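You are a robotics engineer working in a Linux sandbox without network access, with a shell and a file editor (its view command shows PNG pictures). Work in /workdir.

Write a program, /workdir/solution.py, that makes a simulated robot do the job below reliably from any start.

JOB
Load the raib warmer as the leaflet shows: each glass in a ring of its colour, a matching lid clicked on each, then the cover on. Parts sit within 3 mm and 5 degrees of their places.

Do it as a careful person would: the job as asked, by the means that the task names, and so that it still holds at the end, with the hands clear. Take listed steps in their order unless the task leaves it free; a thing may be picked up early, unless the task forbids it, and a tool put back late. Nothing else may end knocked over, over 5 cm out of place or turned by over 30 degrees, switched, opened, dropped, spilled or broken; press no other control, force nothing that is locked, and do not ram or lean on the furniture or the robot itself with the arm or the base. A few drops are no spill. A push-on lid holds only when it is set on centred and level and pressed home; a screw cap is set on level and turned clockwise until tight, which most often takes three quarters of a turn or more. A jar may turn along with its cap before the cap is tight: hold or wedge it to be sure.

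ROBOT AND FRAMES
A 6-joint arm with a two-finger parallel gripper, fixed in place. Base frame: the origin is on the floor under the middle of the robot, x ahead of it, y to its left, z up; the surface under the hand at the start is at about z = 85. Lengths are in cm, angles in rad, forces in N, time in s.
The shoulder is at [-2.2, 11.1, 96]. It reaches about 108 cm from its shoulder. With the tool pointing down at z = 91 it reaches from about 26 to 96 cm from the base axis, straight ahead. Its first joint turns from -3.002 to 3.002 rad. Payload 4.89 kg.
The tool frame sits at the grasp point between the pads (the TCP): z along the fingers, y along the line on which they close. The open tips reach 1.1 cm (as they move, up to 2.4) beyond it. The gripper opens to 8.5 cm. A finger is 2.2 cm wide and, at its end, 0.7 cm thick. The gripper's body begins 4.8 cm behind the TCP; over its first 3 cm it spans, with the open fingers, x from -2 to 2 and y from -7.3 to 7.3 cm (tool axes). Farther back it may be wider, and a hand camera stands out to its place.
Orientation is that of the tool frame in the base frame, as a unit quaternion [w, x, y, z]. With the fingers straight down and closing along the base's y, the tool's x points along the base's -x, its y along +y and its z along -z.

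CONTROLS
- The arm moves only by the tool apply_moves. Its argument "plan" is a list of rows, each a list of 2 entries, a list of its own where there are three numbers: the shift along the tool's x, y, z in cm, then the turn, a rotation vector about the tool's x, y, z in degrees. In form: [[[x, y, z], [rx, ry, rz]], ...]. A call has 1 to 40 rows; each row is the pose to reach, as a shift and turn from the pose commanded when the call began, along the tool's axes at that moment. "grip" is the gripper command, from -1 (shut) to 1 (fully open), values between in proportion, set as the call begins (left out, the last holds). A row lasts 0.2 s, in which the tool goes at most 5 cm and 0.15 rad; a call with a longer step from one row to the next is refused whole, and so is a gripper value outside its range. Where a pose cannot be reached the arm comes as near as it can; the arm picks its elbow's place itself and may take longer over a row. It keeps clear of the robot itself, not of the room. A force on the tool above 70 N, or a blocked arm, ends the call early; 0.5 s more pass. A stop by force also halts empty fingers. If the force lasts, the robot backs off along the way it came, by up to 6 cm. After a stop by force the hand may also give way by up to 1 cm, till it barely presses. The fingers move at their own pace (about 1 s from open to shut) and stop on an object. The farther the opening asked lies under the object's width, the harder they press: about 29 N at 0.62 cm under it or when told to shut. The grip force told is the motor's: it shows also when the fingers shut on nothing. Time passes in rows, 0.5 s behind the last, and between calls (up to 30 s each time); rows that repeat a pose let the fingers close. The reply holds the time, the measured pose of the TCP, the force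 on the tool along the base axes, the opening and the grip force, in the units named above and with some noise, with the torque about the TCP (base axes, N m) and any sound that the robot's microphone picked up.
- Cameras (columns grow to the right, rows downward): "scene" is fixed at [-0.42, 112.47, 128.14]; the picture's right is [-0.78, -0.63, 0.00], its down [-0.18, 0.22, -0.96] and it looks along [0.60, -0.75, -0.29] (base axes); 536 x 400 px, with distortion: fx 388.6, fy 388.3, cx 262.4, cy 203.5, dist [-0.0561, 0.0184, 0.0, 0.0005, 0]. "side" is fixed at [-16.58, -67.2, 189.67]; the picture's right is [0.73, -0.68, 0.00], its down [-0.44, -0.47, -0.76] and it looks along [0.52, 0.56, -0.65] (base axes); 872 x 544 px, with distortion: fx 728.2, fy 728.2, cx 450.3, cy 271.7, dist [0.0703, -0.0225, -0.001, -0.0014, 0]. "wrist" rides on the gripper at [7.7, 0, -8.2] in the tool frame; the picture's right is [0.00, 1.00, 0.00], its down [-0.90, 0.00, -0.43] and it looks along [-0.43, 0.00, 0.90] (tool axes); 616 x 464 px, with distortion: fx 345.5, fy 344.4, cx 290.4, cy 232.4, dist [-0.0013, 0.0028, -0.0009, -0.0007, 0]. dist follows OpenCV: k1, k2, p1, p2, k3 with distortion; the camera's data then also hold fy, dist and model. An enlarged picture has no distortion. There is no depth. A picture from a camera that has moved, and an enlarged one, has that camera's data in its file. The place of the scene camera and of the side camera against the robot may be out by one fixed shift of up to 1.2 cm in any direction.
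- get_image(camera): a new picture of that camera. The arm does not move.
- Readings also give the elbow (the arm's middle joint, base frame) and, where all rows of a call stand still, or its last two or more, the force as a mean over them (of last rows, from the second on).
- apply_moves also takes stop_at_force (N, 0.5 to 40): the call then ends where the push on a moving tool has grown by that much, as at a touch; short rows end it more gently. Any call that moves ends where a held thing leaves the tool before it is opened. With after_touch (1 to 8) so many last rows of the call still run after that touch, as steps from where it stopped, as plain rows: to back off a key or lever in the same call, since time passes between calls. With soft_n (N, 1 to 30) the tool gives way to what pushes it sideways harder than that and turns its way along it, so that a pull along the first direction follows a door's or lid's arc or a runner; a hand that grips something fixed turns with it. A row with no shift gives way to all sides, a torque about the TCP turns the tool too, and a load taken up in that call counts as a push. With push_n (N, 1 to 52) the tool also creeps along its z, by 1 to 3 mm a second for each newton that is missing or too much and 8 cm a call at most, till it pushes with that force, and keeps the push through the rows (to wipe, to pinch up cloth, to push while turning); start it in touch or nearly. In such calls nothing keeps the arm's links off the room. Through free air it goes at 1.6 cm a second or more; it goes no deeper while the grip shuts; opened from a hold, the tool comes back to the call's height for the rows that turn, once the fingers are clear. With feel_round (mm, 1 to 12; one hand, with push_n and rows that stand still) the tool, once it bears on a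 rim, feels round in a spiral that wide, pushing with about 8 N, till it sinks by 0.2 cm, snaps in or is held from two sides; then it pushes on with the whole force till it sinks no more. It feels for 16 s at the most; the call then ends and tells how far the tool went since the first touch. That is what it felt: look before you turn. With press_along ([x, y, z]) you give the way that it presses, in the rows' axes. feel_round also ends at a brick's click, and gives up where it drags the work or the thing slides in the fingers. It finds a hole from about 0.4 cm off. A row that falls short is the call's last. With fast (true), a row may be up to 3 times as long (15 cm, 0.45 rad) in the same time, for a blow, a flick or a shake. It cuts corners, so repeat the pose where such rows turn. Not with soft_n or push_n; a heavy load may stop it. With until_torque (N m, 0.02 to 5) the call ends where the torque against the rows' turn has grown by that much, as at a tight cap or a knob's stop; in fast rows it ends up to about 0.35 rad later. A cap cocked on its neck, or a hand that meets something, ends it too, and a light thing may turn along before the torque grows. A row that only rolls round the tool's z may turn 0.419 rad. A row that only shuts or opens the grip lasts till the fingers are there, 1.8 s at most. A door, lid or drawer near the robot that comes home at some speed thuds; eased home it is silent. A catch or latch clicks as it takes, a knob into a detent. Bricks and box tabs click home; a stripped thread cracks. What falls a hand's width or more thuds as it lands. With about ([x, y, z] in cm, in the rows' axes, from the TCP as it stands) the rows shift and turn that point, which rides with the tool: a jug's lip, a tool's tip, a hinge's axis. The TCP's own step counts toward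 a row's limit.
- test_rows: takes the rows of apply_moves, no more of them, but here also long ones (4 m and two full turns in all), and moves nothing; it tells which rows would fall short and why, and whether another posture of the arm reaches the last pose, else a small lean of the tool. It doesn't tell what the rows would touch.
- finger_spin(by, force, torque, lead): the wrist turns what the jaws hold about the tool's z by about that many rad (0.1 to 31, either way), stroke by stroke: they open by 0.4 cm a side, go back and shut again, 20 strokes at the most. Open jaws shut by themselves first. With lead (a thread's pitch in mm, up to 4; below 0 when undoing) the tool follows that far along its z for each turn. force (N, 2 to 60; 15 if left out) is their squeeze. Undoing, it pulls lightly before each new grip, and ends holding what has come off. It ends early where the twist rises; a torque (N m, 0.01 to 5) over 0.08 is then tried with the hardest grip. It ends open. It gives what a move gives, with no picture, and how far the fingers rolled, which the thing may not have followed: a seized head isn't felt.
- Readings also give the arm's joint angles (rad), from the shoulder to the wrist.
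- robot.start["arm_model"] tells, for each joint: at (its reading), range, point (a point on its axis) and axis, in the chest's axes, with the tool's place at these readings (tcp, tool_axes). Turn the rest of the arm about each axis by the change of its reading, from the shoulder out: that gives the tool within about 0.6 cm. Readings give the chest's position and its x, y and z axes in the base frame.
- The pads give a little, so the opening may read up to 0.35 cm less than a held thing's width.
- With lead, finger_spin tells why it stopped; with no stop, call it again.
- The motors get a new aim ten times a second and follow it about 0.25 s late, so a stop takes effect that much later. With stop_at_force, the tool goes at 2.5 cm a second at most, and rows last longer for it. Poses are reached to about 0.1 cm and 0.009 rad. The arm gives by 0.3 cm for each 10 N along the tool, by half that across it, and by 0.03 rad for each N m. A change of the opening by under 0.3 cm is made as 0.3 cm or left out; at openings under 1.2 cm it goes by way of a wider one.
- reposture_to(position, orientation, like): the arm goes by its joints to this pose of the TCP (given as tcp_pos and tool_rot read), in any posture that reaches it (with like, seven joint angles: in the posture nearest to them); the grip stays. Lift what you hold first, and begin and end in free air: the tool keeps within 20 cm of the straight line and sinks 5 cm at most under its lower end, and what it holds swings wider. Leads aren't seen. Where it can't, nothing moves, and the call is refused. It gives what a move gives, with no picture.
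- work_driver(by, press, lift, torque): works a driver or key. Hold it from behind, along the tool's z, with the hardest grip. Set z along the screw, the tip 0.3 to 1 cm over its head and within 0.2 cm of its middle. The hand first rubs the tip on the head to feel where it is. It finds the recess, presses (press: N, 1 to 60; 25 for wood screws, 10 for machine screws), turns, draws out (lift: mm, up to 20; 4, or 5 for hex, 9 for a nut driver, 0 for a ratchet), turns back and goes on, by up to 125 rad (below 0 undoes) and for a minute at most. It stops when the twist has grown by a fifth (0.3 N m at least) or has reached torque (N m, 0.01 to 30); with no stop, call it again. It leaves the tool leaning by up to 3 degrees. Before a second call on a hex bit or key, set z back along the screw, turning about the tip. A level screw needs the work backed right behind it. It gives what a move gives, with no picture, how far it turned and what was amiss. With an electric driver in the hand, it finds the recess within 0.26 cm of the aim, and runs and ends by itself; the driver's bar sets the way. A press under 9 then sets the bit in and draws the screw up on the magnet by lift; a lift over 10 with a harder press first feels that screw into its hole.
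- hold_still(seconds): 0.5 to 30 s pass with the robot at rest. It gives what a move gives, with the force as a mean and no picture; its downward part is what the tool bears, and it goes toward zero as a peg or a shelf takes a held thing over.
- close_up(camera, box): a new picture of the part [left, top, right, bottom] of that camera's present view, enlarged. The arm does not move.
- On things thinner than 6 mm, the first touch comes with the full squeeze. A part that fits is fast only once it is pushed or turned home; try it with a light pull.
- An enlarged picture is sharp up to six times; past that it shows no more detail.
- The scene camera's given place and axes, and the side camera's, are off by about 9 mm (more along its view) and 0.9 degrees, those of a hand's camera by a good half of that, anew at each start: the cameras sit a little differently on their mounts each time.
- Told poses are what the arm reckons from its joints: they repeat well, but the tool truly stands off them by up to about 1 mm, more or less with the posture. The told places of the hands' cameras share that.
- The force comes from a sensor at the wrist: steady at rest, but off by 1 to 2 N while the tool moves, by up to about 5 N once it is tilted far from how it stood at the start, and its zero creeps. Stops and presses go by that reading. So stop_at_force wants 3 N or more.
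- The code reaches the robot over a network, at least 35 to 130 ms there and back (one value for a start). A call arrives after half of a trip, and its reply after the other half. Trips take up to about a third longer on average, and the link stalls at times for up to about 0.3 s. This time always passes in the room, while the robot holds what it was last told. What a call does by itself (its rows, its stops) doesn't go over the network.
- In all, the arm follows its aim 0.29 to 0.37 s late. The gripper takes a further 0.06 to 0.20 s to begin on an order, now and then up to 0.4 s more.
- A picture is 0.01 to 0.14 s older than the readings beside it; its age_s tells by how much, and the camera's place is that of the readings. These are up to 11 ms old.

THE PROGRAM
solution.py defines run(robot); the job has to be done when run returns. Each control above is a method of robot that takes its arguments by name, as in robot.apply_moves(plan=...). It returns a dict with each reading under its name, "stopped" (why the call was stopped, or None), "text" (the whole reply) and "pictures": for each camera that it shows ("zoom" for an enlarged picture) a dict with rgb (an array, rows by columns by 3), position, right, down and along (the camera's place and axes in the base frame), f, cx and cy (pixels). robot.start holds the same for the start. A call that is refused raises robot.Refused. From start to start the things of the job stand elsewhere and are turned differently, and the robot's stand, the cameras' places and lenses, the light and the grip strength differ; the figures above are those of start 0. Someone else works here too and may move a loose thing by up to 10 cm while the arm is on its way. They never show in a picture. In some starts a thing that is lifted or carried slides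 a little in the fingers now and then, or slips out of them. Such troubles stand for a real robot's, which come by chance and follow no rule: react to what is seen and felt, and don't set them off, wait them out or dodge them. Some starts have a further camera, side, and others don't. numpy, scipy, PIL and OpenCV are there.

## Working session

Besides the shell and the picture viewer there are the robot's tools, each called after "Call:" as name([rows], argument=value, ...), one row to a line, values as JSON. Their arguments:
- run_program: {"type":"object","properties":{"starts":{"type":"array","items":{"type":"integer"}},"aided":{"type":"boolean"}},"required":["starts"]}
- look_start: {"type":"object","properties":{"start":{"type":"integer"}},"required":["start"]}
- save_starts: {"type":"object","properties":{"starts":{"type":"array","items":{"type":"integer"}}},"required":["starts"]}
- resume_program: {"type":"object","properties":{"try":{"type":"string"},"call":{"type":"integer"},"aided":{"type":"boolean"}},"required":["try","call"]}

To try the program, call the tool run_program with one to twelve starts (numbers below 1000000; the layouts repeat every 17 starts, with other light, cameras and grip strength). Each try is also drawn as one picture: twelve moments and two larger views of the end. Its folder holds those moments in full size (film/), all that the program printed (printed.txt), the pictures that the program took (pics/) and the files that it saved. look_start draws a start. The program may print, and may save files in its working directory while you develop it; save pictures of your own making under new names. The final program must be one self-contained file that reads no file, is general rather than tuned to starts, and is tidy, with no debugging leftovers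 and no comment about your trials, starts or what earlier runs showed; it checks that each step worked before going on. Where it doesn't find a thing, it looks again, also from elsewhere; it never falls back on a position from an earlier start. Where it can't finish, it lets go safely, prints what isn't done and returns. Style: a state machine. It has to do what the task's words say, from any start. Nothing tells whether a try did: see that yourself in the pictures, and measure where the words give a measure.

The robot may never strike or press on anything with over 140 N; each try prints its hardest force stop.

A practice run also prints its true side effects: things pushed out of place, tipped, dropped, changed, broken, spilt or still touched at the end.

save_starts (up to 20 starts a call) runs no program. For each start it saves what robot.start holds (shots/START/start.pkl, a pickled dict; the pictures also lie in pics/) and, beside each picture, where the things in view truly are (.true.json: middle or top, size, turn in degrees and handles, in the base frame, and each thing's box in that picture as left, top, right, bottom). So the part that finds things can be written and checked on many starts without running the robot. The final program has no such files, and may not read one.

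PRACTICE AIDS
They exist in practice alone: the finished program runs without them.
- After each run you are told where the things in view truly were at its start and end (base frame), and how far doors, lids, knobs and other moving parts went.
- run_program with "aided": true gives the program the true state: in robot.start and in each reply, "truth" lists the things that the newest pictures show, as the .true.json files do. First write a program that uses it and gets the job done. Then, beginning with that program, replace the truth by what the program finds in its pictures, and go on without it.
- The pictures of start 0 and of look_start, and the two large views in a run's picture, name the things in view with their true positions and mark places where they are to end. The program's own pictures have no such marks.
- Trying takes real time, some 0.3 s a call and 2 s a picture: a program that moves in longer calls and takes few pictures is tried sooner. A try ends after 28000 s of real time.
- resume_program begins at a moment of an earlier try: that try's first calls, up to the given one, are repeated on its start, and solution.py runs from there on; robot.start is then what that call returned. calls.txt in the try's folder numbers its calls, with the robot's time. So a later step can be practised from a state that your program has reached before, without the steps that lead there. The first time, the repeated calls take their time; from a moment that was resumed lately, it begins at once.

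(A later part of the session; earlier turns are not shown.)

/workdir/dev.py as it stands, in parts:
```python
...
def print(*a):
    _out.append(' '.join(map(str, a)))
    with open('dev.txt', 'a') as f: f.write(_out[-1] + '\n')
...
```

View /workdir/runs/038_start346/film.png

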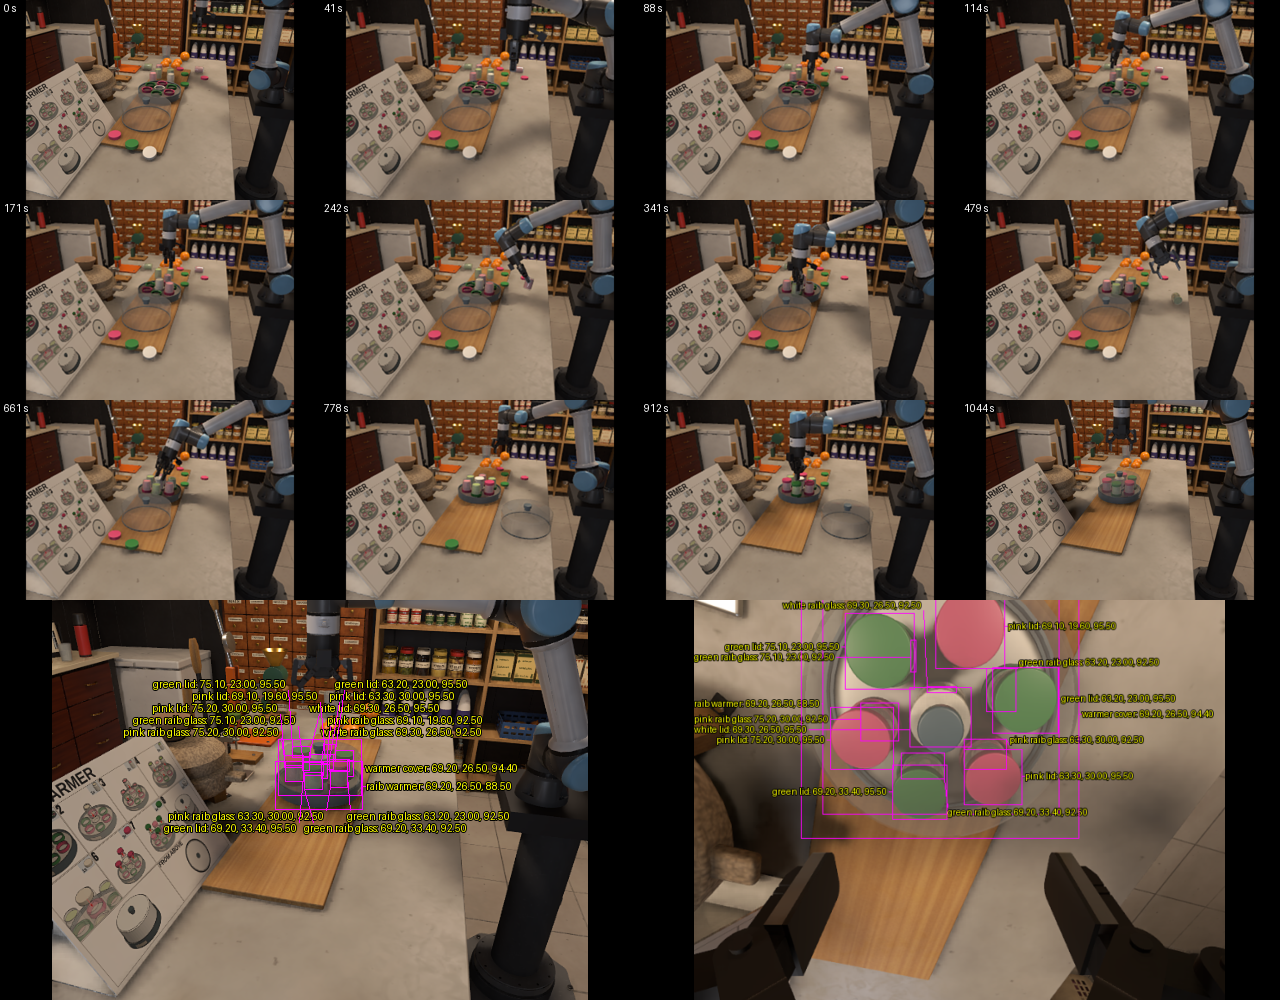

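Call:
run_program(starts=[352,353,354,355,356,369,370,371,372,373,363,359])

```text
start 352: the program ran to its end; ended at 751 s after 404 calls; force stops 0; side effects: none; picture: runs/039_start352/film.png
truly, at the start (base frame, cm): raib warmer middle [64.2, 16.5, 88.5], turned -90.0 degrees; white raib glass middle [64.2, -1.0, 89.3], turned -90.0 degrees; pink raib glass middle [72.1, 0.1, 89.3], turned -2.0 degrees; green raib glass middle [75.0, -7.9, 89.3], turned -166.0 degrees; pink raib glass middle [65.8, -9.9, 89.3], turned -70.0 degrees; green raib glass middle [64.2, -17.0, 89.3], turned -90.0 degrees; pink raib glass middle [82.2, -19.4, 87.3], turned -94.0 degrees; green raib glass middle [71.1, -27.9, 89.3], turned 1.0 degrees; warmer cover middle [64.2, 42.0, 91.2], turned -90.0 degrees; white lid middle [56.8, 69.3, 85.6], turned 32.0 degrees; pink lid middle [65.8, 69.7, 85.6], turned -156.0 degrees; green lid middle [60.8, 57.3, 86.8], turned -16.0 degrees; pink lid middle [56.0, -9.0, 86.8], turned -90.0 degrees; green lid middle [54.9, -0.3, 86.8], turned 80.0 degrees; pink lid middle [56.6, -28.2, 86.8], turned 175.0 degrees; green lid middle [46.1, -16.6, 85.6], turned -125.0 degrees
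truly, at the end (base frame, cm): raib warmer middle [64.2, 16.5, 88.5], turned -90.0 degrees; white raib glass middle [64.3, 16.6, 92.5], turned -88.0 degrees; pink raib glass middle [64.2, 9.7, 92.5], turned 28.0 degrees; green raib glass middle [58.3, 13.1, 92.5], turned -138.0 degrees; pink raib glass middle [58.3, 20.0, 92.5], turned -70.0 degrees; green raib glass middle [64.3, 23.4, 92.5], turned -90.0 degrees; pink raib glass middle [70.2, 20.0, 92.5], turned 153.0 degrees; green raib glass middle [70.1, 13.1, 92.5], turned -27.0 degrees; warmer cover middle [64.2, 16.7, 94.4], turned -90.0 degrees; white lid middle [64.3, 16.6, 95.5], turned 33.0 degrees; pink lid middle [58.3, 20.0, 95.5], turned 139.0 degrees; green lid middle [70.1, 13.1, 95.5], turned -127.0 degrees; pink lid middle [64.2, 9.7, 95.5], turned -84.0 degrees; green lid middle [64.3, 23.4, 95.5], turned 109.0 degrees; pink lid middle [70.2, 20.0, 95.5], turned -96.0 degrees; green lid middle [58.3, 13.1, 95.5], turned -124.0 degrees
green glass: the arm was stopped (stopped in row 2: the held thing left the tool; the commanded pose is now the measured one)

start 353: the program ran to its end; ended at 740 s after 407 calls; force stops 0; side effects: none; picture: runs/039_start353/film.png
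truly, at the start (base frame, cm): raib warmer middle [77.2, 25.4, 88.5], turned 1.0 degrees; white raib glass middle [74.2, 9.0, 89.3], turned -90.0 degrees; pink raib glass middle [82.4, 9.0, 89.3], turned -90.0 degrees; green raib glass middle [83.4, 2.3, 89.3], turned 110.0 degrees; pink raib glass middle [74.2, 1.0, 89.3], turned -90.0 degrees; green raib glass middle [74.2, -7.0, 89.3], turned -90.0 degrees; pink raib glass middle [85.9, -8.7, 89.3], turned 48.0 degrees; green raib glass middle [83.7, -17.7, 89.3], turned 104.0 degrees; warmer cover middle [74.2, 52.0, 91.2], turned -90.0 degrees; white lid middle [66.4, 79.9, 85.6], turned -61.0 degrees; pink lid middle [82.4, 68.5, 86.8], turned -90.0 degrees; green lid middle [74.2, 68.5, 86.8], turned -90.0 degrees; pink lid middle [61.7, 1.5, 86.7], turned 112.0 degrees; green lid middle [66.0, 9.0, 86.8], turned -90.0 degrees; pink lid middle [72.2, -15.5, 86.8], turned 128.0 degrees; green lid middle [62.4, -7.1, 86.8], turned 54.0 degrees
truly, at the end (base frame, cm): raib warmer middle [77.2, 25.4, 88.5], turned 1.0 degrees; white raib glass middle [77.3, 25.4, 92.5], turned -90.0 degrees; pink raib glass middle [84.2, 25.5, 92.5], turned -60.0 degrees; green raib glass middle [80.7, 31.5, 92.5], turned 115.0 degrees; pink raib glass middle [73.9, 19.4, 92.5], turned -89.0 degrees; green raib glass middle [70.3, 25.4, 92.5], turned -91.0 degrees; pink raib glass middle [73.7, 31.3, 92.5], turned 48.0 degrees; green raib glass middle [80.8, 19.5, 92.5], turned 104.0 degrees; warmer cover middle [77.1, 25.3, 94.4], turned -90.0 degrees; white lid middle [77.3, 25.4, 95.5], turned -63.0 degrees; pink lid middle [73.7, 31.3, 95.5], turned -119.0 degrees; green lid middle [80.7, 31.5, 95.5], turned -92.0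 degrees; pink lid middle [84.2, 25.5, 95.5], turned 123.0 degrees; green lid middle [80.8, 19.5, 95.5], turned -150.0 degrees; pink lid middle [73.9, 19.4, 95.5], turned 133.0 degrees; green lid middle [70.3, 25.4, 95.5], turned 33.0 degrees

start 354: the program ran to its end; ended at 859 s after 437 calls; force stops 0; side effects: none; picture: runs/039_start354/film.png
truly, at the start (base frame, cm): raib warmer middle [74.2, 11.5, 88.5], turned -90.0 degrees; white raib glass middle [74.2, -6.0, 89.3], turned -90.0 degrees; pink raib glass middle [85.9, -6.3, 89.3], turned -49.0 degrees; green raib glass middle [82.4, -14.0, 89.3], turned -90.0 degrees; pink raib glass middle [56.6, -33.3, 87.3], turned 90.0 degrees; green raib glass middle [78.1, -24.4, 89.3], turned 176.0 degrees; pink raib glass middle [91.7, -26.0, 87.3], turned -94.0 degrees; green raib glass middle [74.9, -14.0, 89.3], turned -131.0 degrees; warmer cover middle [74.2, 37.0, 91.2], turned -90.0 degrees; white lid middle [66.0, 53.5, 86.8], turned -90.0 degrees; pink lid middle [72.5, 68.2, 85.6], turned 3.0 degrees; green lid middle [81.1, 53.2, 86.8], turned -156.0 degrees; pink lid middle [56.9, -13.5, 85.6], turned 84.0 degrees; green lid middle [67.3, -7.1, 86.8], turned 11.0 degrees; pink lid middle [71.2, -32.4, 86.8], turned 106.0 degrees; green lid middle [62.6, -26.1, 86.8], turned 78.0 degrees
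truly, at the end (base frame, cm): raib warmer middle [74.2, 11.5, 88.5], turned -90.0 degrees; white raib glass middle [74.3, 11.5, 92.5], turned -90.0 degrees; pink raib glass middle [68.2, 14.9, 92.5], turned -41.0 degrees; green raib glass middle [74.1, 18.4, 92.5], turned -180.0 degrees; pink raib glass middle [80.3, 15.0, 92.5], turned -26.0 degrees; green raib glass middle [80.2, 8.1, 92.5], turned -124.0 degrees; pink raib glass middle [74.2, 4.6, 92.5], turned 4.0 degrees; green raib glass middle [68.2, 8.0, 92.5], turned -131.0 degrees; warmer cover middle [74.3, 11.6, 94.4], turned -90.0 degrees; white lid middle [74.3, 11.5, 95.5], turned -93.0 degrees; pink lid middle [68.2, 14.9, 95.5], turned -42.0 degrees; green lid middle [74.1, 18.4, 95.5], turned -126.0 degrees; pink lid middle [74.2, 4.6, 95.5], turned 99.0 degrees; green lid middle [68.2, 8.0, 95.5], turned -48.0 degrees; pink lid middle [80.3, 15.0, 95.5], turned 169.0 degrees; green lid middle [80.2, 8.1, 95.5], turned 47.0 degrees

start 355: the program ran to its end; ended at 727 s after 364 calls; force stops 0; side effects: none; picture: runs/039_start355/film.png
truly, at the start (base frame, cm): raib warmer middle [69.2, 1.5, 88.5], turned -90.0 degrees; white raib glass middle [78.3, -43.8, 89.3], turned -109.0 degrees; pink raib glass middle [72.2, -18.1, 89.3], turned 163.0 degrees; green raib glass middle [80.1, -25.6, 89.3], turned 81.0 degrees; pink raib glass middle [62.2, -35.6, 89.3], turned -169.0 degrees; green raib glass middle [69.2, -32.0, 89.3], turned -90.0 degrees; pink raib glass middle [80.4, -33.2, 89.3], turned -123.0 degrees; green raib glass middle [63.6, -42.5, 89.3], turned 3.0 degrees; warmer cover middle [69.2, 27.0, 91.2], turned -90.0 degrees; white lid middle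 [66.6, 54.9, 85.6], turned 86.0 degrees; pink lid middle [76.3, 46.0, 86.8], turned -164.0 degrees; green lid middle [64.0, 42.7, 86.8], turned -67.0 degrees; pink lid middle [60.3, -26.7, 86.8], turned 132.0 degrees; green lid middle [61.0, -16.0, 86.8], turned -90.0 degrees; pink lid middle [71.0, -42.1, 86.8], turned -91.0 degrees; green lid middle [49.6, -27.0, 85.6], turned -96.0 degrees
truly, at the end (base frame, cm): raib warmer middle [69.2, 1.5, 88.5], turned -90.0 degrees; white raib glass middle [69.2, 1.5, 92.5], turned -108.0 degrees; pink raib glass middle [63.3, 5.0, 92.5], turned 162.0 degrees; green raib glass middle [69.2, 8.5, 92.5], turned -11.0 degrees; pink raib glass middle [75.1, 4.9, 92.5], turned 161.0 degrees; green raib glass middle [75.1, -1.8, 92.5], turned -31.0 degrees; pink raib glass middle [69.1, -5.4, 92.5], turned -91.0 degrees; green raib glass middle [63.2, -1.9, 92.5], turned 4.0 degrees; warmer cover middle [69.4, 1.4, 94.4], turned -89.0 degrees; white lid middle [69.2, 1.5, 95.5], turned 86.0 degrees; pink lid middle [63.3, 5.0, 95.5], turned 178.0 degrees; green lid middle [69.2, 8.5, 95.5], turned 1.0 degrees; pink lid middle [75.1, 4.9, 95.5], turned -171.0 degrees; green lid middle [63.2, -1.9, 95.5], turned -26.0 degrees; pink lid middle [69.1, -5.4, 95.5], turned -91.0 degrees; green lid middle [75.1, -1.8, 95.5], turned -157.0 degrees
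green lid: it bears on the rim
green lid: it bears on the rim

start 356: the program ran to its end; ended at 657 s after 366 calls; force stops 0; side effects: none; picture: runs/039_start356/film.png
truly, at the start (base frame, cm): raib warmer middle [59.2, 16.5, 88.5], turned -90.0 degrees; white raib glass middle [61.3, 0.1, 89.3], turned 1.0 degrees; pink raib glass middle [69.8, -0.1, 89.3], turned 39.0 degrees; green raib glass middle [67.4, -9.0, 89.3], turned -90.0 degrees; pink raib glass middle [58.2, -6.9, 89.3], turned 143.0 degrees; green raib glass middle [59.2, -17.0, 89.3], turned -90.0 degrees; pink raib glass middle [66.1, -17.5, 89.3], turned 153.0 degrees; green raib glass middle [69.8, -25.1, 89.3], turned 125.0 degrees; warmer cover middle [59.2, 42.0, 91.2], turned -90.0 degrees; white lid middle [50.9, 63.3, 86.8], turned -131.0 degrees; pink lid middle [67.4, 58.5, 86.8], turned -90.0 degrees; green lid middle [66.5, 69.9, 85.6], turned -117.0 degrees; pink lid middle [43.0, -11.7, 85.6], turned -63.0 degrees; green lid middle [47.5, -3.9, 86.8], turned 95.0 degrees; pink lid middle [54.7, -25.0, 86.8], turned -90.0 degrees; green lid middle [47.5, -22.0, 86.8], turned -179.0 degrees
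truly, at the end (base frame, cm): raib warmer middle [59.2, 16.5, 88.5], turned -90.0 degrees; white raib glass middle [59.1, 16.5, 92.5], turned 1.0 degrees; pink raib glass middle [59.1, 9.7, 92.5], turned 69.0 degrees; green raib glass middle [59.2, 23.3, 92.5], turned 179.0 degrees; pink raib glass middle [53.3, 19.9, 92.5], turned 143.0 degrees; green raib glass middle [65.2, 13.1, 92.5], turned -92.0 degrees; pink raib glass middle [65.2, 19.9, 92.5], turned 148.0 degrees; green raib glass middle [53.1, 13.0, 92.5], turned 154.0 degrees; warmer cover middle [59.1, 16.5, 94.4], turned -90.0 degrees; white lid middle [59.1, 16.5, 95.5], turned -132.0 degrees; pink lid middle [53.3, 19.9, 95.5], turned -94.0 degrees; green lid middle [59.2, 23.3, 95.5], turned -81.0 degrees; pink lid middle [65.2, 19.9, 95.5], turned -58.0 degrees; green lid middle [53.1, 13.0, 95.5], turned 44.0 degrees; pink lid middle [59.1, 9.7, 95.5], turned -75.0 degrees; green lid middle [65.2, 13.1, 95.5], turned 162.0 degrees
green glass: the arm was stopped (stopped in row 2: the held thing left the tool; the commanded pose is now the measured one)

start 369: the program ran to its end; ended at 812 s after 403 calls; force stops 0; side effects: none; picture: runs/039_start369/film.png
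truly, at the start (base frame, cm): raib warmer middle [64.2, 16.5, 88.5], turned -90.0 degrees; white raib glass middle [64.2, -1.0, 89.3], turned -90.0 degrees; pink raib glass middle [72.1, 0.1, 89.3], turned -2.0 degrees; green raib glass middle [75.0, -7.9, 89.3], turned -166.0 degrees; pink raib glass middle [65.8, -9.9, 89.3], turned -70.0 degrees; green raib glass middle [64.2, -17.0, 89.3], turned -90.0 degrees; pink raib glass middle [82.2, -19.4, 87.3], turned -94.0 degrees; green raib glass middle [71.1, -27.9, 89.3], turned 1.0 degrees; warmer cover middle [64.2, 42.0, 91.2], turned -90.0 degrees; white lid middle [56.8, 69.3, 85.6], turned 32.0 degrees; pink lid middle [65.8, 69.7, 85.6], turned -156.0 degrees; green lid middle [60.8, 57.3, 86.8], turned -16.0 degrees; pink lid middle [56.0, -9.0, 86.8], turned -90.0 degrees; green lid middle [54.9, -0.3, 86.8], turned 80.0 degrees; pink lid middle [56.6, -28.2, 86.8], turned 175.0 degrees; green lid middle [46.1, -16.6, 85.6], turned -125.0 degrees
truly, at the end (base frame, cm): raib warmer middle [64.2, 16.5, 88.5], turned -90.0 degrees; white raib glass middle [64.2, 16.6, 92.5], turned -90.0 degrees; pink raib glass middle [64.2, 9.7, 92.5], turned 29.0 degrees; green raib glass middle [70.2, 13.0, 92.5], turned -161.0 degrees; pink raib glass middle [58.3, 20.0, 92.5], turned -66.0 degrees; green raib glass middle [58.1, 13.1, 92.5], turned -102.0 degrees; pink raib glass middle [70.3, 20.0, 92.5], turned 131.0 degrees; green raib glass middle [64.2, 23.4, 92.5], turned 38.0 degrees; warmer cover middle [64.3, 16.6, 94.4], turned -90.0 degrees; white lid middle [64.2, 16.6, 95.5], turned 33.0 degrees; pink lid middle [58.3, 20.0, 95.5], turned 141.0 degrees; green lid middle [58.1, 13.1, 95.5],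 turned 104.0 degrees; pink lid middle [64.2, 9.7, 95.5], turned -84.0 degrees; green lid middle [64.2, 23.4, 95.5], turned 168.0 degrees; pink lid middle [70.3, 20.0, 95.5], turned -115.0 degrees; green lid middle [70.2, 13.0, 95.5], turned -36.0 degrees

start 370: the program ran to its end; ended at 721 s after 395 calls; force stops 0; side effects: none; picture: runs/039_start370/film.png
truly, at the start (base frame, cm): raib warmer middle [77.2, 25.4, 88.5], turned 1.0 degrees; white raib glass middle [74.2, 9.0, 89.3], turned -90.0 degrees; pink raib glass middle [82.4, 9.0, 89.3], turned -90.0 degrees; green raib glass middle [83.4, 2.3, 89.3], turned 110.0 degrees; pink raib glass middle [74.2, 1.0, 89.3], turned -90.0 degrees; green raib glass middle [74.2, -7.0, 89.3], turned -90.0 degrees; pink raib glass middle [85.9, -8.7, 89.3], turned 48.0 degrees; green raib glass middle [83.7, -17.7, 89.3], turned 104.0 degrees; warmer cover middle [74.2, 52.0, 91.2], turned -90.0 degrees; white lid middle [66.4, 79.9, 85.6], turned -61.0 degrees; pink lid middle [82.4, 68.5, 86.8], turned -90.0 degrees; green lid middle [74.2, 68.5, 86.8], turned -90.0 degrees; pink lid middle [61.7, 1.5, 86.7], turned 112.0 degrees; green lid middle [66.0, 9.0, 86.8], turned -90.0 degrees; pink lid middle [72.2, -15.5, 86.8], turned 128.0 degrees; green lid middle [62.4, -7.1, 86.8], turned 54.0 degrees
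truly, at the end (base frame, cm): raib warmer middle [77.2, 25.4, 88.5], turned 1.0 degrees; white raib glass middle [77.3, 25.3, 92.5], turned -78.0 degrees; pink raib glass middle [84.1, 25.5, 92.5], turned -70.0 degrees; green raib glass middle [80.7, 19.5, 92.5], turned 105.0 degrees; pink raib glass middle [73.7, 31.4, 92.5], turned -90.0 degrees; green raib glass middle [80.7, 31.5, 92.5], turned -80.0 degrees; pink raib glass middle [73.8, 19.4, 92.5], turned 50.0 degrees; green raib glass middle [70.3, 25.5, 92.5], turned 102.0 degrees; warmer cover middle [77.3, 25.4, 94.4], turned -90.0 degrees; white lid middle [77.3, 25.3, 95.5], turned -58.0 degrees; pink lid middle [73.7, 31.4, 95.5], turned -123.0 degrees; green lid middle [80.7, 31.5, 95.5], turned -61.0 degrees; pink lid middle [84.1, 25.5, 95.5], turned 87.0 degrees; green lid middle [80.7, 19.5, 95.5], turned -145.0 degrees; pink lid middle [73.8, 19.4, 95.5], turned 142.0 degrees; green lid middle [70.3, 25.5, 95.5], turned 32.0 degrees

start 371: the program ran to its end; ended at 867 s after 437 calls; force stops 0; side effects: none; picture: runs/039_start371/film.png
truly, at the start (base frame, cm): raib warmer middle [74.2, 11.5, 88.5], turned -90.0 degrees; white raib glass middle [74.2, -6.0, 89.3], turned -90.0 degrees; pink raib glass middle [85.9, -6.3, 89.3], turned -49.0 degrees; green raib glass middle [82.4, -14.0, 89.3], turned -90.0 degrees; pink raib glass middle [56.6, -33.2, 87.3], turned 90.0 degrees; green raib glass middle [78.1, -24.4, 89.3], turned 176.0 degrees; pink raib glass middle [91.7, -25.9, 87.3], turned -94.0 degrees; green raib glass middle [74.9, -14.0, 89.3], turned -131.0 degrees; warmer cover middle [74.2, 37.0, 91.2], turned -90.0 degrees; white lid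 middle [66.0, 53.5, 86.8], turned -90.0 degrees; pink lid middle [72.5, 68.2, 85.6], turned 3.0 degrees; green lid middle [81.1, 53.2, 86.8], turned -156.0 degrees; pink lid middle [56.9, -13.5, 85.6], turned 84.0 degrees; green lid middle [67.3, -7.1, 86.8], turned 11.0 degrees; pink lid middle [71.2, -32.4, 86.8], turned 106.0 degrees; green lid middle [62.6, -26.1, 86.8], turned 78.0 degrees
truly, at the end (base frame, cm): raib warmer middle [74.3, 11.6, 88.5], turned -90.0 degrees; white raib glass middle [74.3, 11.6, 92.5], turned -90.0 degrees; pink raib glass middle [68.2, 15.0, 92.5], turned -49.0 degrees; green raib glass middle [74.4, 18.5, 92.5], turned -167.0 degrees; pink raib glass middle [80.4, 15.0, 92.5], turned 11.0 degrees; green raib glass middle [80.3, 8.2, 92.5], turned -125.0 degrees; pink raib glass middle [74.3, 4.7, 92.5], turned 3.0 degrees; green raib glass middle [68.3, 8.1, 92.5], turned -131.0 degrees; warmer cover middle [74.3, 11.6, 94.4], turned -90.0 degrees; white lid middle [74.3, 11.6, 95.5], turned -92.0 degrees; pink lid middle [68.2, 15.0, 95.5], turned -42.0 degrees; green lid middle [74.4, 18.5, 95.5], turned 55.0 degrees; pink lid middle [74.3, 4.7, 95.5], turned 99.0 degrees; green lid middle [80.3, 8.2, 95.5], turned -50.0 degrees; pink lid middle [80.4, 15.0, 95.5], turned 169.0 degrees; green lid middle [68.3, 8.1, 95.6], turned 47.0 degrees

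start 372: the program ran to its end; ended at 611 s after 326 calls; force stops 0; side effects: none; picture: runs/039_start372/film.png
truly, at the start (base frame, cm): raib warmer middle [69.2, 1.5, 88.5], turned -90.0 degrees; white raib glass middle [78.3, -43.8, 89.3], turned -109.0 degrees; pink raib glass middle [72.2, -18.1, 89.3], turned 163.0 degrees; green raib glass middle [80.1, -25.6, 89.3], turned 81.0 degrees; pink raib glass middle [62.2, -35.6, 89.3], turned -169.0 degrees; green raib glass middle [69.2, -32.0, 89.3], turned -90.0 degrees; pink raib glass middle [80.4, -33.2, 89.3], turned -123.0 degrees; green raib glass middle [63.6, -42.5, 89.3], turned 3.0 degrees; warmer cover middle [69.2, 27.0, 91.2], turned -90.0 degrees; white lid middle [66.6, 54.9, 85.6], turned 86.0 degrees; pink lid middle [76.3, 46.0, 86.8], turned -164.0 degrees; green lid middle [64.0, 42.7, 86.8], turned -67.0 degrees; pink lid middle [60.3, -26.7, 86.8], turned 132.0 degrees; green lid middle [61.0, -16.0, 86.8], turned -90.0 degrees; pink lid middle [71.0, -42.1, 86.8], turned -91.0 degrees; green lid middle [49.6, -27.0, 85.6], turned -96.0 degrees
truly, at the end (base frame, cm): raib warmer middle [69.3, 1.5, 88.5], turned -90.0 degrees; white raib glass middle [69.3, 1.6, 92.5], turned -110.0 degrees; pink raib glass middle [69.2, -5.3, 92.5], turned 133.0 degrees; green raib glass middle [69.4, 8.4, 92.5], turned -1.0 degrees; pink raib glass middle [75.2, 5.0, 92.5], turned -140.0 degrees; green raib glass middle [63.2, -1.8, 92.5], turned -90.0 degrees; pink raib glass middle [63.3, 5.1, 92.5], turned -124.0 degrees; green raib glass middle [75.1, -1.9, 92.5], turned 62.0 degrees; warmer cover middle [69.2, 1.5, 94.4], turned -90.0 degrees; white lid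 middle [69.3, 1.6, 95.5], turned 86.0 degrees; pink lid middle [63.3, 5.1, 95.5], turned -180.0 degrees; green lid middle [69.4, 8.4, 95.5], turned 60.0 degrees; pink lid middle [69.2, -5.3, 95.5], turned 147.0 degrees; green lid middle [63.2, -1.8, 95.5], turned -91.0 degrees; pink lid middle [75.2, 5.0, 95.5], turned -31.0 degrees; green lid middle [75.1, -1.9, 95.5], turned 144.0 degrees

start 373: the program ran to its end; ended at 728 s after 386 calls; force stops 0; side effects: none; picture: runs/039_start373/film.png
truly, at the start (base frame, cm): raib warmer middle [59.2, 16.5, 88.5], turned -90.0 degrees; white raib glass middle [61.3, 0.1, 89.3], turned 1.0 degrees; pink raib glass middle [69.8, -0.1, 89.3], turned 39.0 degrees; green raib glass middle [67.4, -9.0, 89.3], turned -90.0 degrees; pink raib glass middle [58.2, -6.9, 89.3], turned 143.0 degrees; green raib glass middle [59.2, -17.0, 89.3], turned -90.0 degrees; pink raib glass middle [66.1, -17.5, 89.3], turned 153.0 degrees; green raib glass middle [69.8, -25.1, 89.3], turned 125.0 degrees; warmer cover middle [59.2, 42.0, 91.2], turned -90.0 degrees; white lid middle [50.9, 63.3, 86.8], turned -131.0 degrees; pink lid middle [67.4, 58.5, 86.8], turned -90.0 degrees; green lid middle [66.5, 69.9, 85.6], turned -117.0 degrees; pink lid middle [43.0, -11.7, 85.6], turned -63.0 degrees; green lid middle [47.5, -3.9, 86.8], turned 95.0 degrees; pink lid middle [54.7, -25.0, 86.8], turned -90.0 degrees; green lid middle [47.5, -22.0, 86.8], turned -179.0 degrees
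truly, at the end (base frame, cm): raib warmer middle [59.2, 16.5, 88.5], turned -90.0 degrees; white raib glass middle [59.3, 16.4, 92.5], turned 17.0 degrees; pink raib glass middle [65.2, 19.9, 92.5], turned 39.0 degrees; green raib glass middle [65.3, 13.0, 92.5], turned -119.0 degrees; pink raib glass middle [53.4, 20.0, 92.5], turned 145.0 degrees; green raib glass middle [59.4, 23.4, 92.5], turned -66.0 degrees; pink raib glass middle [59.3, 9.5, 92.5], turned 118.0 degrees; green raib glass middle [53.2, 13.0, 92.5], turned 154.0 degrees; warmer cover middle [59.2, 16.6, 94.4], turned -91.0 degrees; white lid middle [59.3, 16.4, 95.5], turned -132.0 degrees; pink lid middle [53.4, 20.0, 95.5], turned -91.0 degrees; green lid middle [53.2, 13.0, 95.5], turned -142.0 degrees; pink lid middle [59.3, 9.5, 95.5], turned -46.0 degrees; green lid middle [59.4, 23.4, 95.5], turned 103.0 degrees; pink lid middle [65.2, 19.9, 95.5], turned -82.0 degrees; green lid middle [65.3, 13.0, 95.5], turned 166.0 degrees

start 363: the program ran to its end; ended at 1016 s after 533 calls; force stops 0; side effects: none; picture: runs/039_start363/film.png
truly, at the start (base frame, cm): raib warmer middle [69.2, 26.5, 88.5], turned -90.0 degrees; white raib glass middle [66.6, 8.0, 89.3], turned 67.0 degrees; pink raib glass middle [77.4, 9.0, 89.3], turned -90.0 degrees; green raib glass middle [68.3, 0.0, 89.3], turned 2.0 degrees; pink raib glass middle [51.3, -18.9, 87.3], turned -91.0 degrees; green raib glass middle [87.5, -15.7, 87.3], turned 91.0 degrees; pink raib glass middle [77.4, -7.0, 89.3], turned -90.0 degrees; green raib glass middle [76.0, 1.3, 89.3], turned 71.0 degrees; warmer cover middle [69.2, 52.0, 91.2], turned -90.0 degrees; white lid middle [61.3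, 74.9, 86.4], turned -77.0 degrees; pink lid middle [77.4, 68.5, 86.8], turned -90.0 degrees; green lid middle [68.9, 72.3, 86.8], turned -124.0 degrees; pink lid middle [46.8, -8.1, 85.6], turned -179.0 degrees; green lid middle [57.7, 9.0, 86.8], turned -165.0 degrees; pink lid middle [64.7, -18.2, 86.8], turned -33.0 degrees; green lid middle [60.0, -8.5, 86.8], turned 0.0 degrees
truly, at the end (base frame, cm): raib warmer middle [69.2, 26.5, 88.5], turned -90.0 degrees; white raib glass middle [69.3, 26.6, 92.5], turned 68.0 degrees; pink raib glass middle [63.2, 29.9, 92.5], turned -91.0 degrees; green raib glass middle [69.4, 33.4, 92.5], turned 33.0 degrees; pink raib glass middle [75.2, 29.9, 92.5], turned 47.0 degrees; green raib glass middle [75.3, 23.0, 92.5], turned -130.0 degrees; pink raib glass middle [69.2, 19.7, 92.5], turned -60.0 degrees; green raib glass middle [63.3, 23.1, 92.5], turned 101.0 degrees; warmer cover middle [69.1, 26.4, 94.4], turned -90.0 degrees; white lid middle [69.3, 26.6, 95.5], turned -102.0 degrees; pink lid middle [69.2, 19.7, 95.5], turned -75.0 degrees; green lid middle [69.4, 33.4, 95.5], turned -117.0 degrees; pink lid middle [63.2, 29.9, 95.5], turned -180.0 degrees; green lid middle [63.3, 23.1, 95.5], turned 135.0 degrees; pink lid middle [75.2, 29.9, 95.5], turned 38.0 degrees; green lid middle [75.3, 23.0, 95.5], turned 0.0 degrees
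pink lid: the arm was stopped (stopped in row 2: the held thing left the tool; the commanded pose is now the measured one)

start 359: the program ran to its end; ended at 764 s after 414 calls; force stops 0; side effects: none; picture: runs/039_start359/film.png
truly, at the start (base frame, cm): raib warmer middle [73.5, 15.9, 88.5], turned 4.0 degrees; white raib glass middle [69.2, -1.0, 89.3], turned -90.0 degrees; pink raib glass middle [77.4, -2.2, 89.3], turned -134.0 degrees; green raib glass middle [77.4, -9.0, 89.3], turned -90.0 degrees; pink raib glass middle [69.2, -9.0, 89.3], turned -90.0 degrees; green raib glass middle [69.5, -15.5, 89.3], turned -175.0 degrees; pink raib glass middle [77.4, -17.0, 89.3], turned -90.0 degrees; green raib glass middle [87.4, -24.7, 87.3], turned -92.0 degrees; warmer cover middle [69.2, 42.0, 91.2], turned -90.0 degrees; white lid middle [61.0, 58.5, 86.8], turned -90.0 degrees; pink lid middle [77.4, 58.5, 86.8], turned -90.0 degrees; green lid middle [68.3, 64.0, 86.7], turned -58.0 degrees; pink lid middle [58.1, -24.9, 86.8], turned 126.0 degrees; green lid middle [61.0, -1.0, 86.8], turned -90.0 degrees; pink lid middle [67.1, -25.8, 86.8], turned 147.0 degrees; green lid middle [58.6, -11.6, 86.8], turned -45.0 degrees
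truly, at the end (base frame, cm): raib warmer middle [73.5, 15.9, 88.5], turned 4.0 degrees; white raib glass middle [73.5, 15.8, 92.5], turned -89.0 degrees; pink raib glass middle [69.8, 21.7, 92.5], turned -132.0 degrees; green raib glass middle [76.6, 22.0, 92.5], turned -80.0 degrees; pink raib glass middle [80.4, 16.3, 92.5], turned -85.0 degrees; green raib glass middle [66.7, 15.4, 92.5], turned -171.0 degrees; pink raib glass middle [70.4, 9.8, 92.5], turned -51.0 degrees; green raib glass middle [77.3, 10.1, 92.5], turned 156.0 degrees; warmer cover middle [73.5, 15.9, 94.4], turned -90.0 degrees; white lid middle [73.5, 15.8, 95.5], turned -89.0 degrees; pink lid middle [69.8, 21.7, 95.5], turned -86.0 degrees; green lid middle [77.3, 10.1, 95.5], turned -147.0 degrees; pink lid middle [80.4, 16.3, 95.5], turned 111.0 degrees; green lid middle [76.6, 22.0, 95.5], turned -100.0 degrees; pink lid middle [70.4, 9.8, 95.5], turned 148.0 degrees; green lid middle [66.7, 15.4, 95.5], turned -50.0 degrees
```

```bash
cd /workdir && python3 - <<'E'
import re
for run in ('039_start355','038_start348'):
    L=[l.split() for l in open(f'runs/{run}/calls.txt')]
    prev=0
    print(run)
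    for l in L:
        t=float(l[1])
        if t-prev>8: print('  ',l,round(t-prev,1))
        prev=t
E
ls runs/039_start355/pics | wc -l; ls runs/039_start355/pics | tail -60 | tr '\n' ' '; cat dev.py | head -80
```

```text
039_start355
   ['41', '78.9', 's', 'apply_moves'] 9.0
   ['234', '462.8', 's', 'apply_moves'] 18.2
   ['274', '546.8', 's', 'apply_moves'] 17.4
   ['305', '619.9', 's', 'apply_moves'] 17.3
038_start348
   ['41', '82.2', 's', 'apply_moves'] 11.4
   ['335', '672.1', 's', 'apply_moves'] 17.4
190
269_wrist.json 269_wrist.png 280_wrist.json 280_wrist.png 282_wrist.json 282_wrist.png 286_wrist.json 286_wrist.png 292_wrist.json 292_wrist.png 301_wrist.json 301_wrist.png 303_wrist.json 303_wrist.png 308_wrist.json 308_wrist.png 312_wrist.json 312_wrist.png 319_wrist.json 319_wrist.png 322_wrist.json 322_wrist.png 324_wrist.json 324_wrist.png 334_wrist.json 334_wrist.png 336_wrist.json 336_wrist.png 340_wrist.json 340_wrist.png 345_wrist.json 345_wrist.png 352_wrist.json 352_wrist.png 355_wrist.json 355_wrist.png 357_wrist.json 357_wrist.png 366_wrist.json 366_wrist.png 369_wrist.json 369_wrist.png 373_wrist.json 373_wrist.png 378_wrist.json 378_wrist.png 387_wrist.json 387_wrist.png 390_wrist.json 390_wrist.png 394_wrist.json 394_wrist.png 398_wrist.json 398_wrist.png 405_wrist.json 405_wrist.png 407_wrist.json 407_wrist.png 409_wrist.json 409_wrist.png 

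# ======== development wrapper
import pickle, time, traceback
np.set_printoptions(precision=2, suppress=True, linewidth=200)
STOP_AFTER = None
import builtins
_out = []
def print(*a):
    _out.append(' '.join(map(str, a)))
    with open('dev.txt', 'a') as f: f.write(_out[-1] + '\n')
class Proxy:
    def __init__(s, robot):
        s.r = robot; s.start = robot.start; s.Refused = robot.Refused; s.truth = []; s.log = []; s.n = 0; s.state = ''; s.job = None
    def __getattr__(s, name):
        f = getattr(s.r, name)
        def call(**kw):
            o = f(**kw); s.n += 1
            if name in ('get_image', 'close_up'):
                s.truth = o.get('truth', []); j = s.job
                s.log.append(dict(state=s.state, n=s.n, kind=name, tool=(j.arm.pose.position, j.arm.pose.axes), gap=j.arm.gap, truth=s.truth, step=j.step, done=len(j.done),
                                  hold=None if j.hold is None else (j.hold.position, j.hold.axes), mount=j.mount,
                                  thing=None if j.thing is None else (j.thing.kind, j.thing.colour, j.thing.pose.position, j.thing.pose.axes),
                                  warmer=None if j.warmer is None else (j.warmer.pose.position, j.warmer.pose.axes)))
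            elif name == 'apply_moves':
                ex = [l[:70] for l in o['text'].split('\n') if not l.startswith(('clock','tcp_pos','tool_rot','force','ft_t','finger_gap','gripper_f','joint','elbow','chest','mean force','stops so far'))]
                if ex or 'stop_at_force' in kw or 'push_n' in kw: print('   ~', s.n, np.array(o['tcp_pos']), 'F', o['force'], 'gap', o['finger_gap'], [e.replace('the force on the tool changed by as much as was asked; the commanded','force')[:60] if 'force on the tool changed' not in e else e[:18] for e in ex])
            return o
        return call
def tname(t): return t['name'].replace('raib ', '').replace('warmer cover', 'cover')
def err(px, thing):
    c = [t for t in px.truth if tname(t) == thing.name]
    if not c: return 'no truth'
    t = min(c, key=lambda t: np.linalg.norm(thing.middle - t['centre']))
    return 'err %s tilt %.0f/%s' % (thing.middle - t['centre'], np.degrees(thing.tilt), t['tilt'])
class DevJob(Job):
    def track_warmer(s, views):
        p = s.warmer.pose.position; ok = Job.track_warmer(s, views)
        print('   warmer', ok, 's%.2f' % s.warmer.support, 'moved', s.warmer.pose.position - p, err(s.robot, s.warmer)); return ok
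    def measure_hold(s, view):
        h = s.held(); Job.measure_hold(s, view); k = s.held()
        print('   hold s%.2f' % edge_support(View(*s._last), k.kind, k.pose), 'change', s.arm.pose.axes.T @ (k.middle - h.middle), '%.1f' % np.degrees(angle_between(h.pose.axis, k.pose.axis)), err(s.robot, k))
    def look(s):
        picture = s.arm.picture(); s.robot.log[-1]['tool'] = (s.arm.pose.position, s.arm.pose.axes); s._last = (picture, s.mount, s.arm.pose, s.arm.gap)
        return View(*s._last)
    def still_there(s, v):
        p = s.thing.middle; ok = Job.still_there(s, v)
        print('   there', ok, 's%.2f' % edge_support(View(*s._last), s.thing.kind, s.thing.pose), 'moved', s.thing.middle - p, err(s.robot, s.thing)); return ok
    def inspect(s):
        t = Job.inspect(s); print('   inspect s%.2f' % t.support, 'off', t.top - s.seated(s.step).top, err(s.robot, t)); return t
RESUME = None
_snaps = []
def pk(t): return t and (t.kind, t.pose.position, t.pose.axes, t.colour, t.support)
def unpk(a): return a and Thing(a[0], Pose(a[1], a[2]), a[3], [], a[4])
def snap(s, name):
    _snaps.append(dict(n=s.robot.n, state=name, done=list(s.done), loose=[pk(t) for t in s.loose], thing=pk(s.thing), ti=s.loose.index(s.thing) if s.thing in s.loose else None,
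        hold=s.hold and (s.hold.position, s.hold.axes), taken=s.taken_at and (s.taken_at.position, s.taken_at.axes), goal=s.goal, warmer=pk(s.warmer), mount=s.mount, surveys=s.surveys))
def restore(px, where, n, state=None):
    S = pickle.load(open('/workdir/runs/%s/snaps.pkl' % where, 'rb')); px.start = S['start']; job = DevJob(px); px.job = job
    d = [d for d in S['snaps'] if d['n'] == n and state in (None, d['state'])][-1]; px.n = n
    job.done, job.goal, job.mount, job.surveys, job.warmer = d['done'], d['goal'], d['mount'], d['surveys'], unpk(d['warmer'])
    job.loose = [unpk(t) for t in d['loose']]; job.thing = unpk(d['thing']) if d['ti'] is None else job.loose[d['ti']]; job.hold = d['hold'] and Pose(*d['hold']); job.taken_at = d.get('taken') and Pose(*d['taken'])
    job.ground = Ground(job.warmer, None); job.ground.__dict__.update(S['ground']); job.ground.board = Pose(*job.ground.board)
    job.arm.take(px.hold_still(seconds=0.5)); first = getattr(job, d['state'])
    def once():
        del job.find_warmer; return first
    job.find_warmer = once
    return job
def wrap(name):
    def f(s):
        s.robot.state = name; t0 = time.process_time(); n0 = s.robot.n
        snap(s, name)
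        if STOP_AFTER and STOP_AFTER(s, name): return None
        try: nxt = getattr(Job, name)(s)
        except Trouble as e:
            print('TROUBLE in', name, 'call', s.robot.n, e); raise
        info = ''
        if name == 'calibrate': info = '%s %s s%.2f %s' % (s.mount[:3], np.degrees(s.mount[3:]), s.warmer.support, err(s.robot, s.warmer))
        if name in ('survey', 'relocate'): info = ''.join('\n      %s s%.2f %s tilt %.0f' % (t.name, t.support, t.middle, np.degrees(t.tilt)) for t in s.loose)
        if name in ('approach', 'study'): info = '%s %s %s' % (s.thing.name, s.thing.middle, err(s.robot, s.thing))
```

```bash
cd /workdir && sed -n 222,240p runs/039_start355/calls.txt; echo; sed -n 262,310p runs/039_start355/calls.txt | tr '\n' ';'; python3 - <<'E'
import cv2, numpy as np, glob, os
d='runs/039_start355/pics/'
names=sorted(int(os.path.basename(f)[:3]) for f in glob.glob(d+'*_wrist.png'))
sel=[n for n in names if 222<=n<=312]
print(sel)
ims=[]
for n in sel[:20]:
    im=cv2.imread(d+'%03d_wrist.png'%n); im=cv2.resize(im,(385,290)); cv2.putText(im,str(n),(5,20),0,0.7,(0,255,255),2); ims.append(im)
while len(ims)%4: ims.append(np.zeros_like(ims[0]))
cv2.imwrite('pics/m355.png',np.vstack([np.hstack(ims[i:i+4]) for i in range(0,len(ims),4)]))
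E
```

```text
222 426.1 s apply_moves
223 426.2 s get_image
224 427.7 s apply_moves
225 428.9 s apply_moves
226 432.8 s apply_moves
227 432.9 s get_image
228 435.1 s apply_moves
229 436.3 s apply_moves
230 440.4 s apply_moves
231 440.4 s get_image
232 441.9 s apply_moves
233 444.6 s apply_moves
234 462.8 s apply_moves
235 465.8 s apply_moves
236 466.9 s apply_moves
237 468.7 s apply_moves
238 469.9 s apply_moves
239 471.2 s apply_moves
240 473.2 s apply_moves

262 511.1 s apply_moves;263 511.2 s get_image;264 512.7 s apply_moves;265 513.9 s apply_moves;266 517.8 s apply_moves;267 517.9 s get_image;268 520.2 s apply_moves;269 521.3 s apply_moves;270 525.5 s apply_moves;271 525.6 s get_image;272 526.8 s apply_moves;273 529.4 s apply_moves;274 546.8 s apply_moves;275 547.7 s apply_moves;276 551.0 s apply_moves;277 551.1 s get_image;278 556.4 s apply_moves;279 558.0 s apply_moves;280 558.1 s get_image;281 561.5 s apply_moves;282 561.6 s get_image;283 562.8 s apply_moves;284 566.1 s apply_moves;285 569.4 s apply_moves;286 570.5 s apply_moves;287 571.9 s apply_moves;288 573.1 s apply_moves;289 574.5 s apply_moves;290 576.4 s apply_moves;291 576.5 s get_image;292 579.9 s apply_moves;293 580.0 s get_image;294 581.4 s apply_moves;295 582.6 s apply_moves;296 586.5 s apply_moves;297 586.6 s get_image;298 588.9 s apply_moves;299 590.0 s apply_moves;300 595.5 s apply_moves;301 598.7 s apply_moves;302 598.8 s get_image;303 600.2 s apply_moves;304 602.6 s apply_moves;305 619.9 s apply_moves;306 620.9 s apply_moves;307 626.0 s apply_moves;308 626.1 s get_image;309 631.5 s apply_moves;310 633.0 s apply_moves;[226, 236, 239, 243, 249, 258, 261, 265, 269, 280, 282, 286, 292, 301, 303, 308, 312]
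```

View /workdir/pics/m355.png

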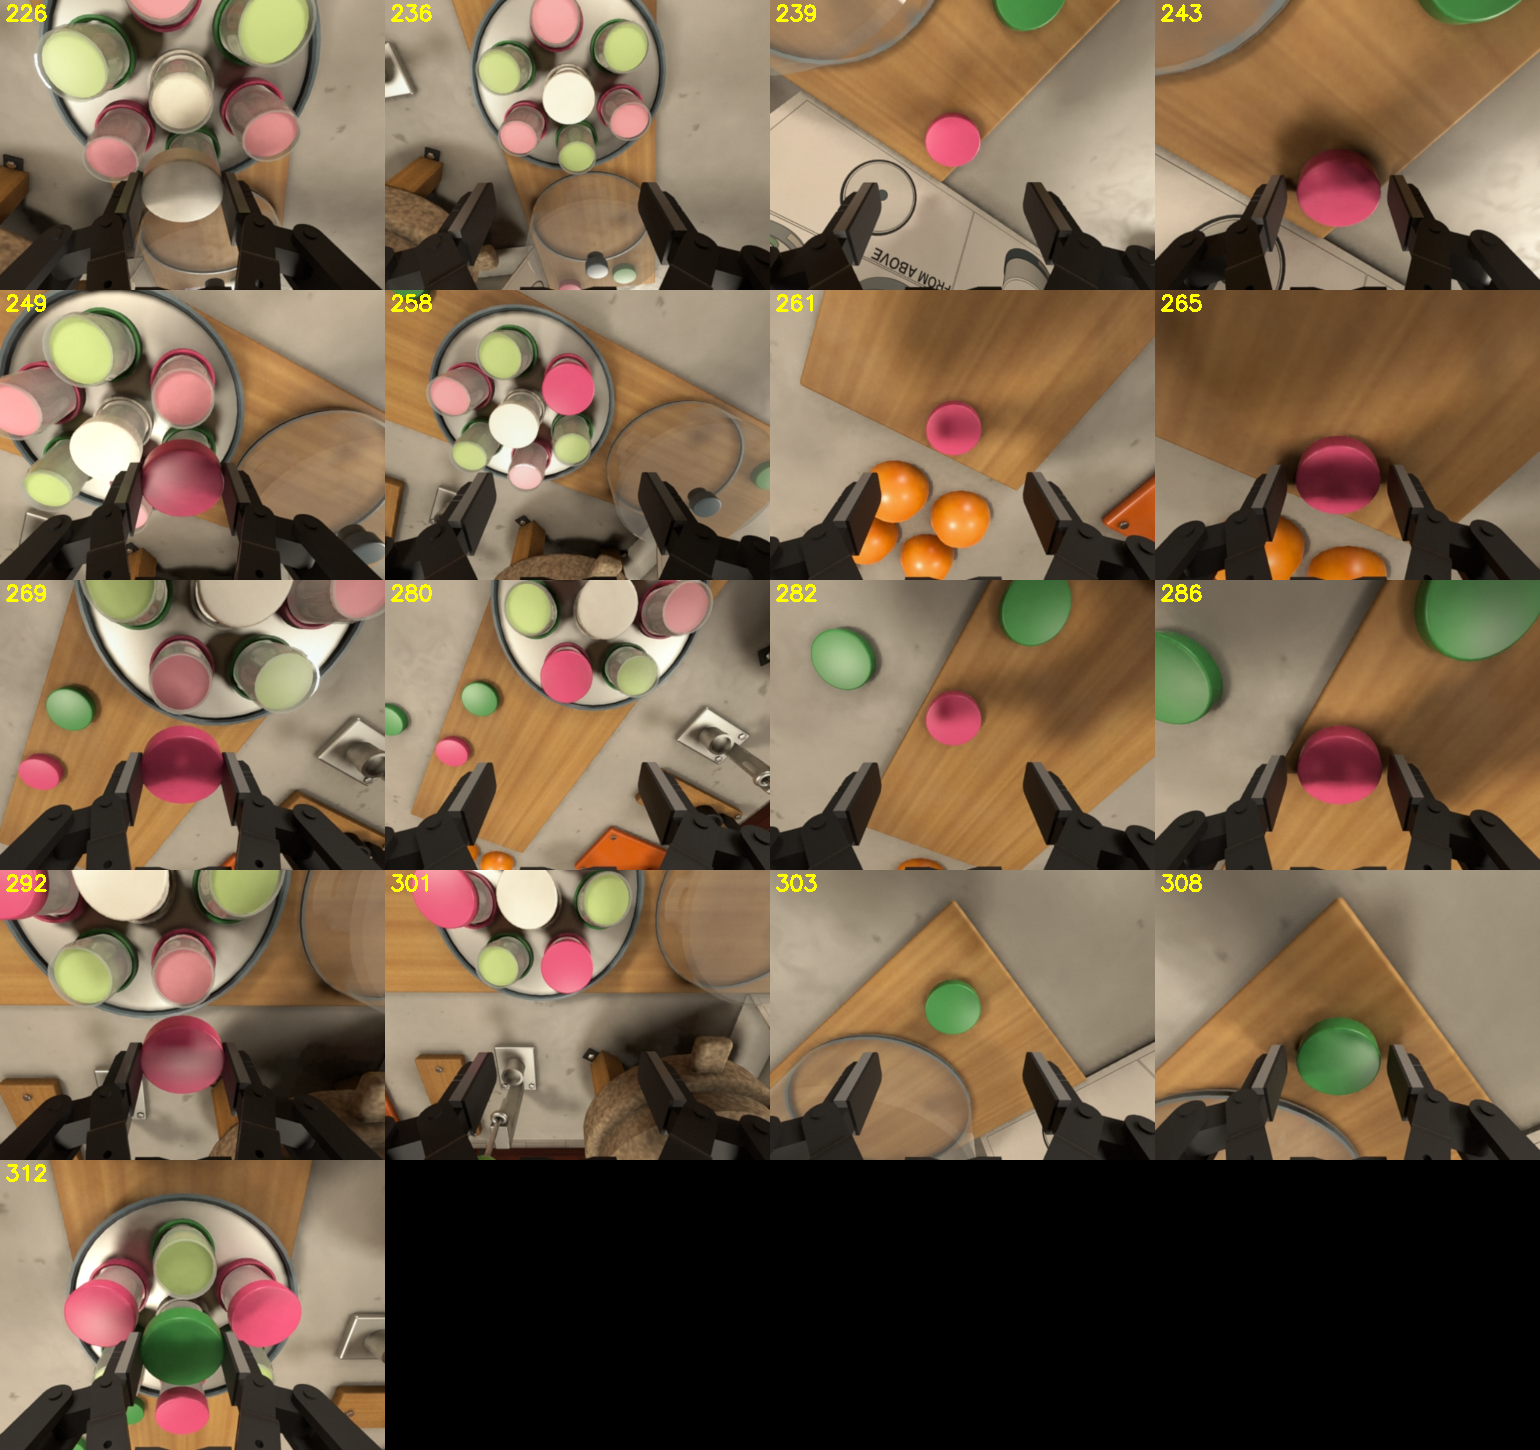

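```bash
cd /workdir && python3 - <<'E'
import cv2, numpy as np, glob, os
d='runs/039_start355/pics/'
names=sorted(int(os.path.basename(f)[:3]) for f in glob.glob(d+'*_wrist.png'))
L=[l.split() for l in open('runs/039_start355/calls.txt')]
calls=[int(l[0]) for l in L if l[3]=='get_image']
print(len(names),len(calls))
names=names[-len(calls):]
sel=[(n,c) for n,c in zip(names,calls) if 262<=c<=325]
print(sel)
ims=[]
for n,c in sel[:16]:
    im=cv2.imread(d+'%03d_wrist.png'%n); im=cv2.resize(im,(385,290)); cv2.putText(im,str(c),(5,20),0,0.7,(0,255,255),2); ims.append(im)
while len(ims)%4: ims.append(np.zeros_like(ims[0]))
cv2.imwrite('pics/m355.png',np.vstack([np.hstack(ims[i:i+4]) for i in range(0,len(ims),4)]))
E
```

```text
93 92
[(303, 263), (308, 267), (312, 271), (319, 277), (322, 280), (324, 282), (334, 291), (336, 293), (340, 297), (345, 302), (352, 308), (355, 311), (357, 313), (366, 322), (369, 324)]
```

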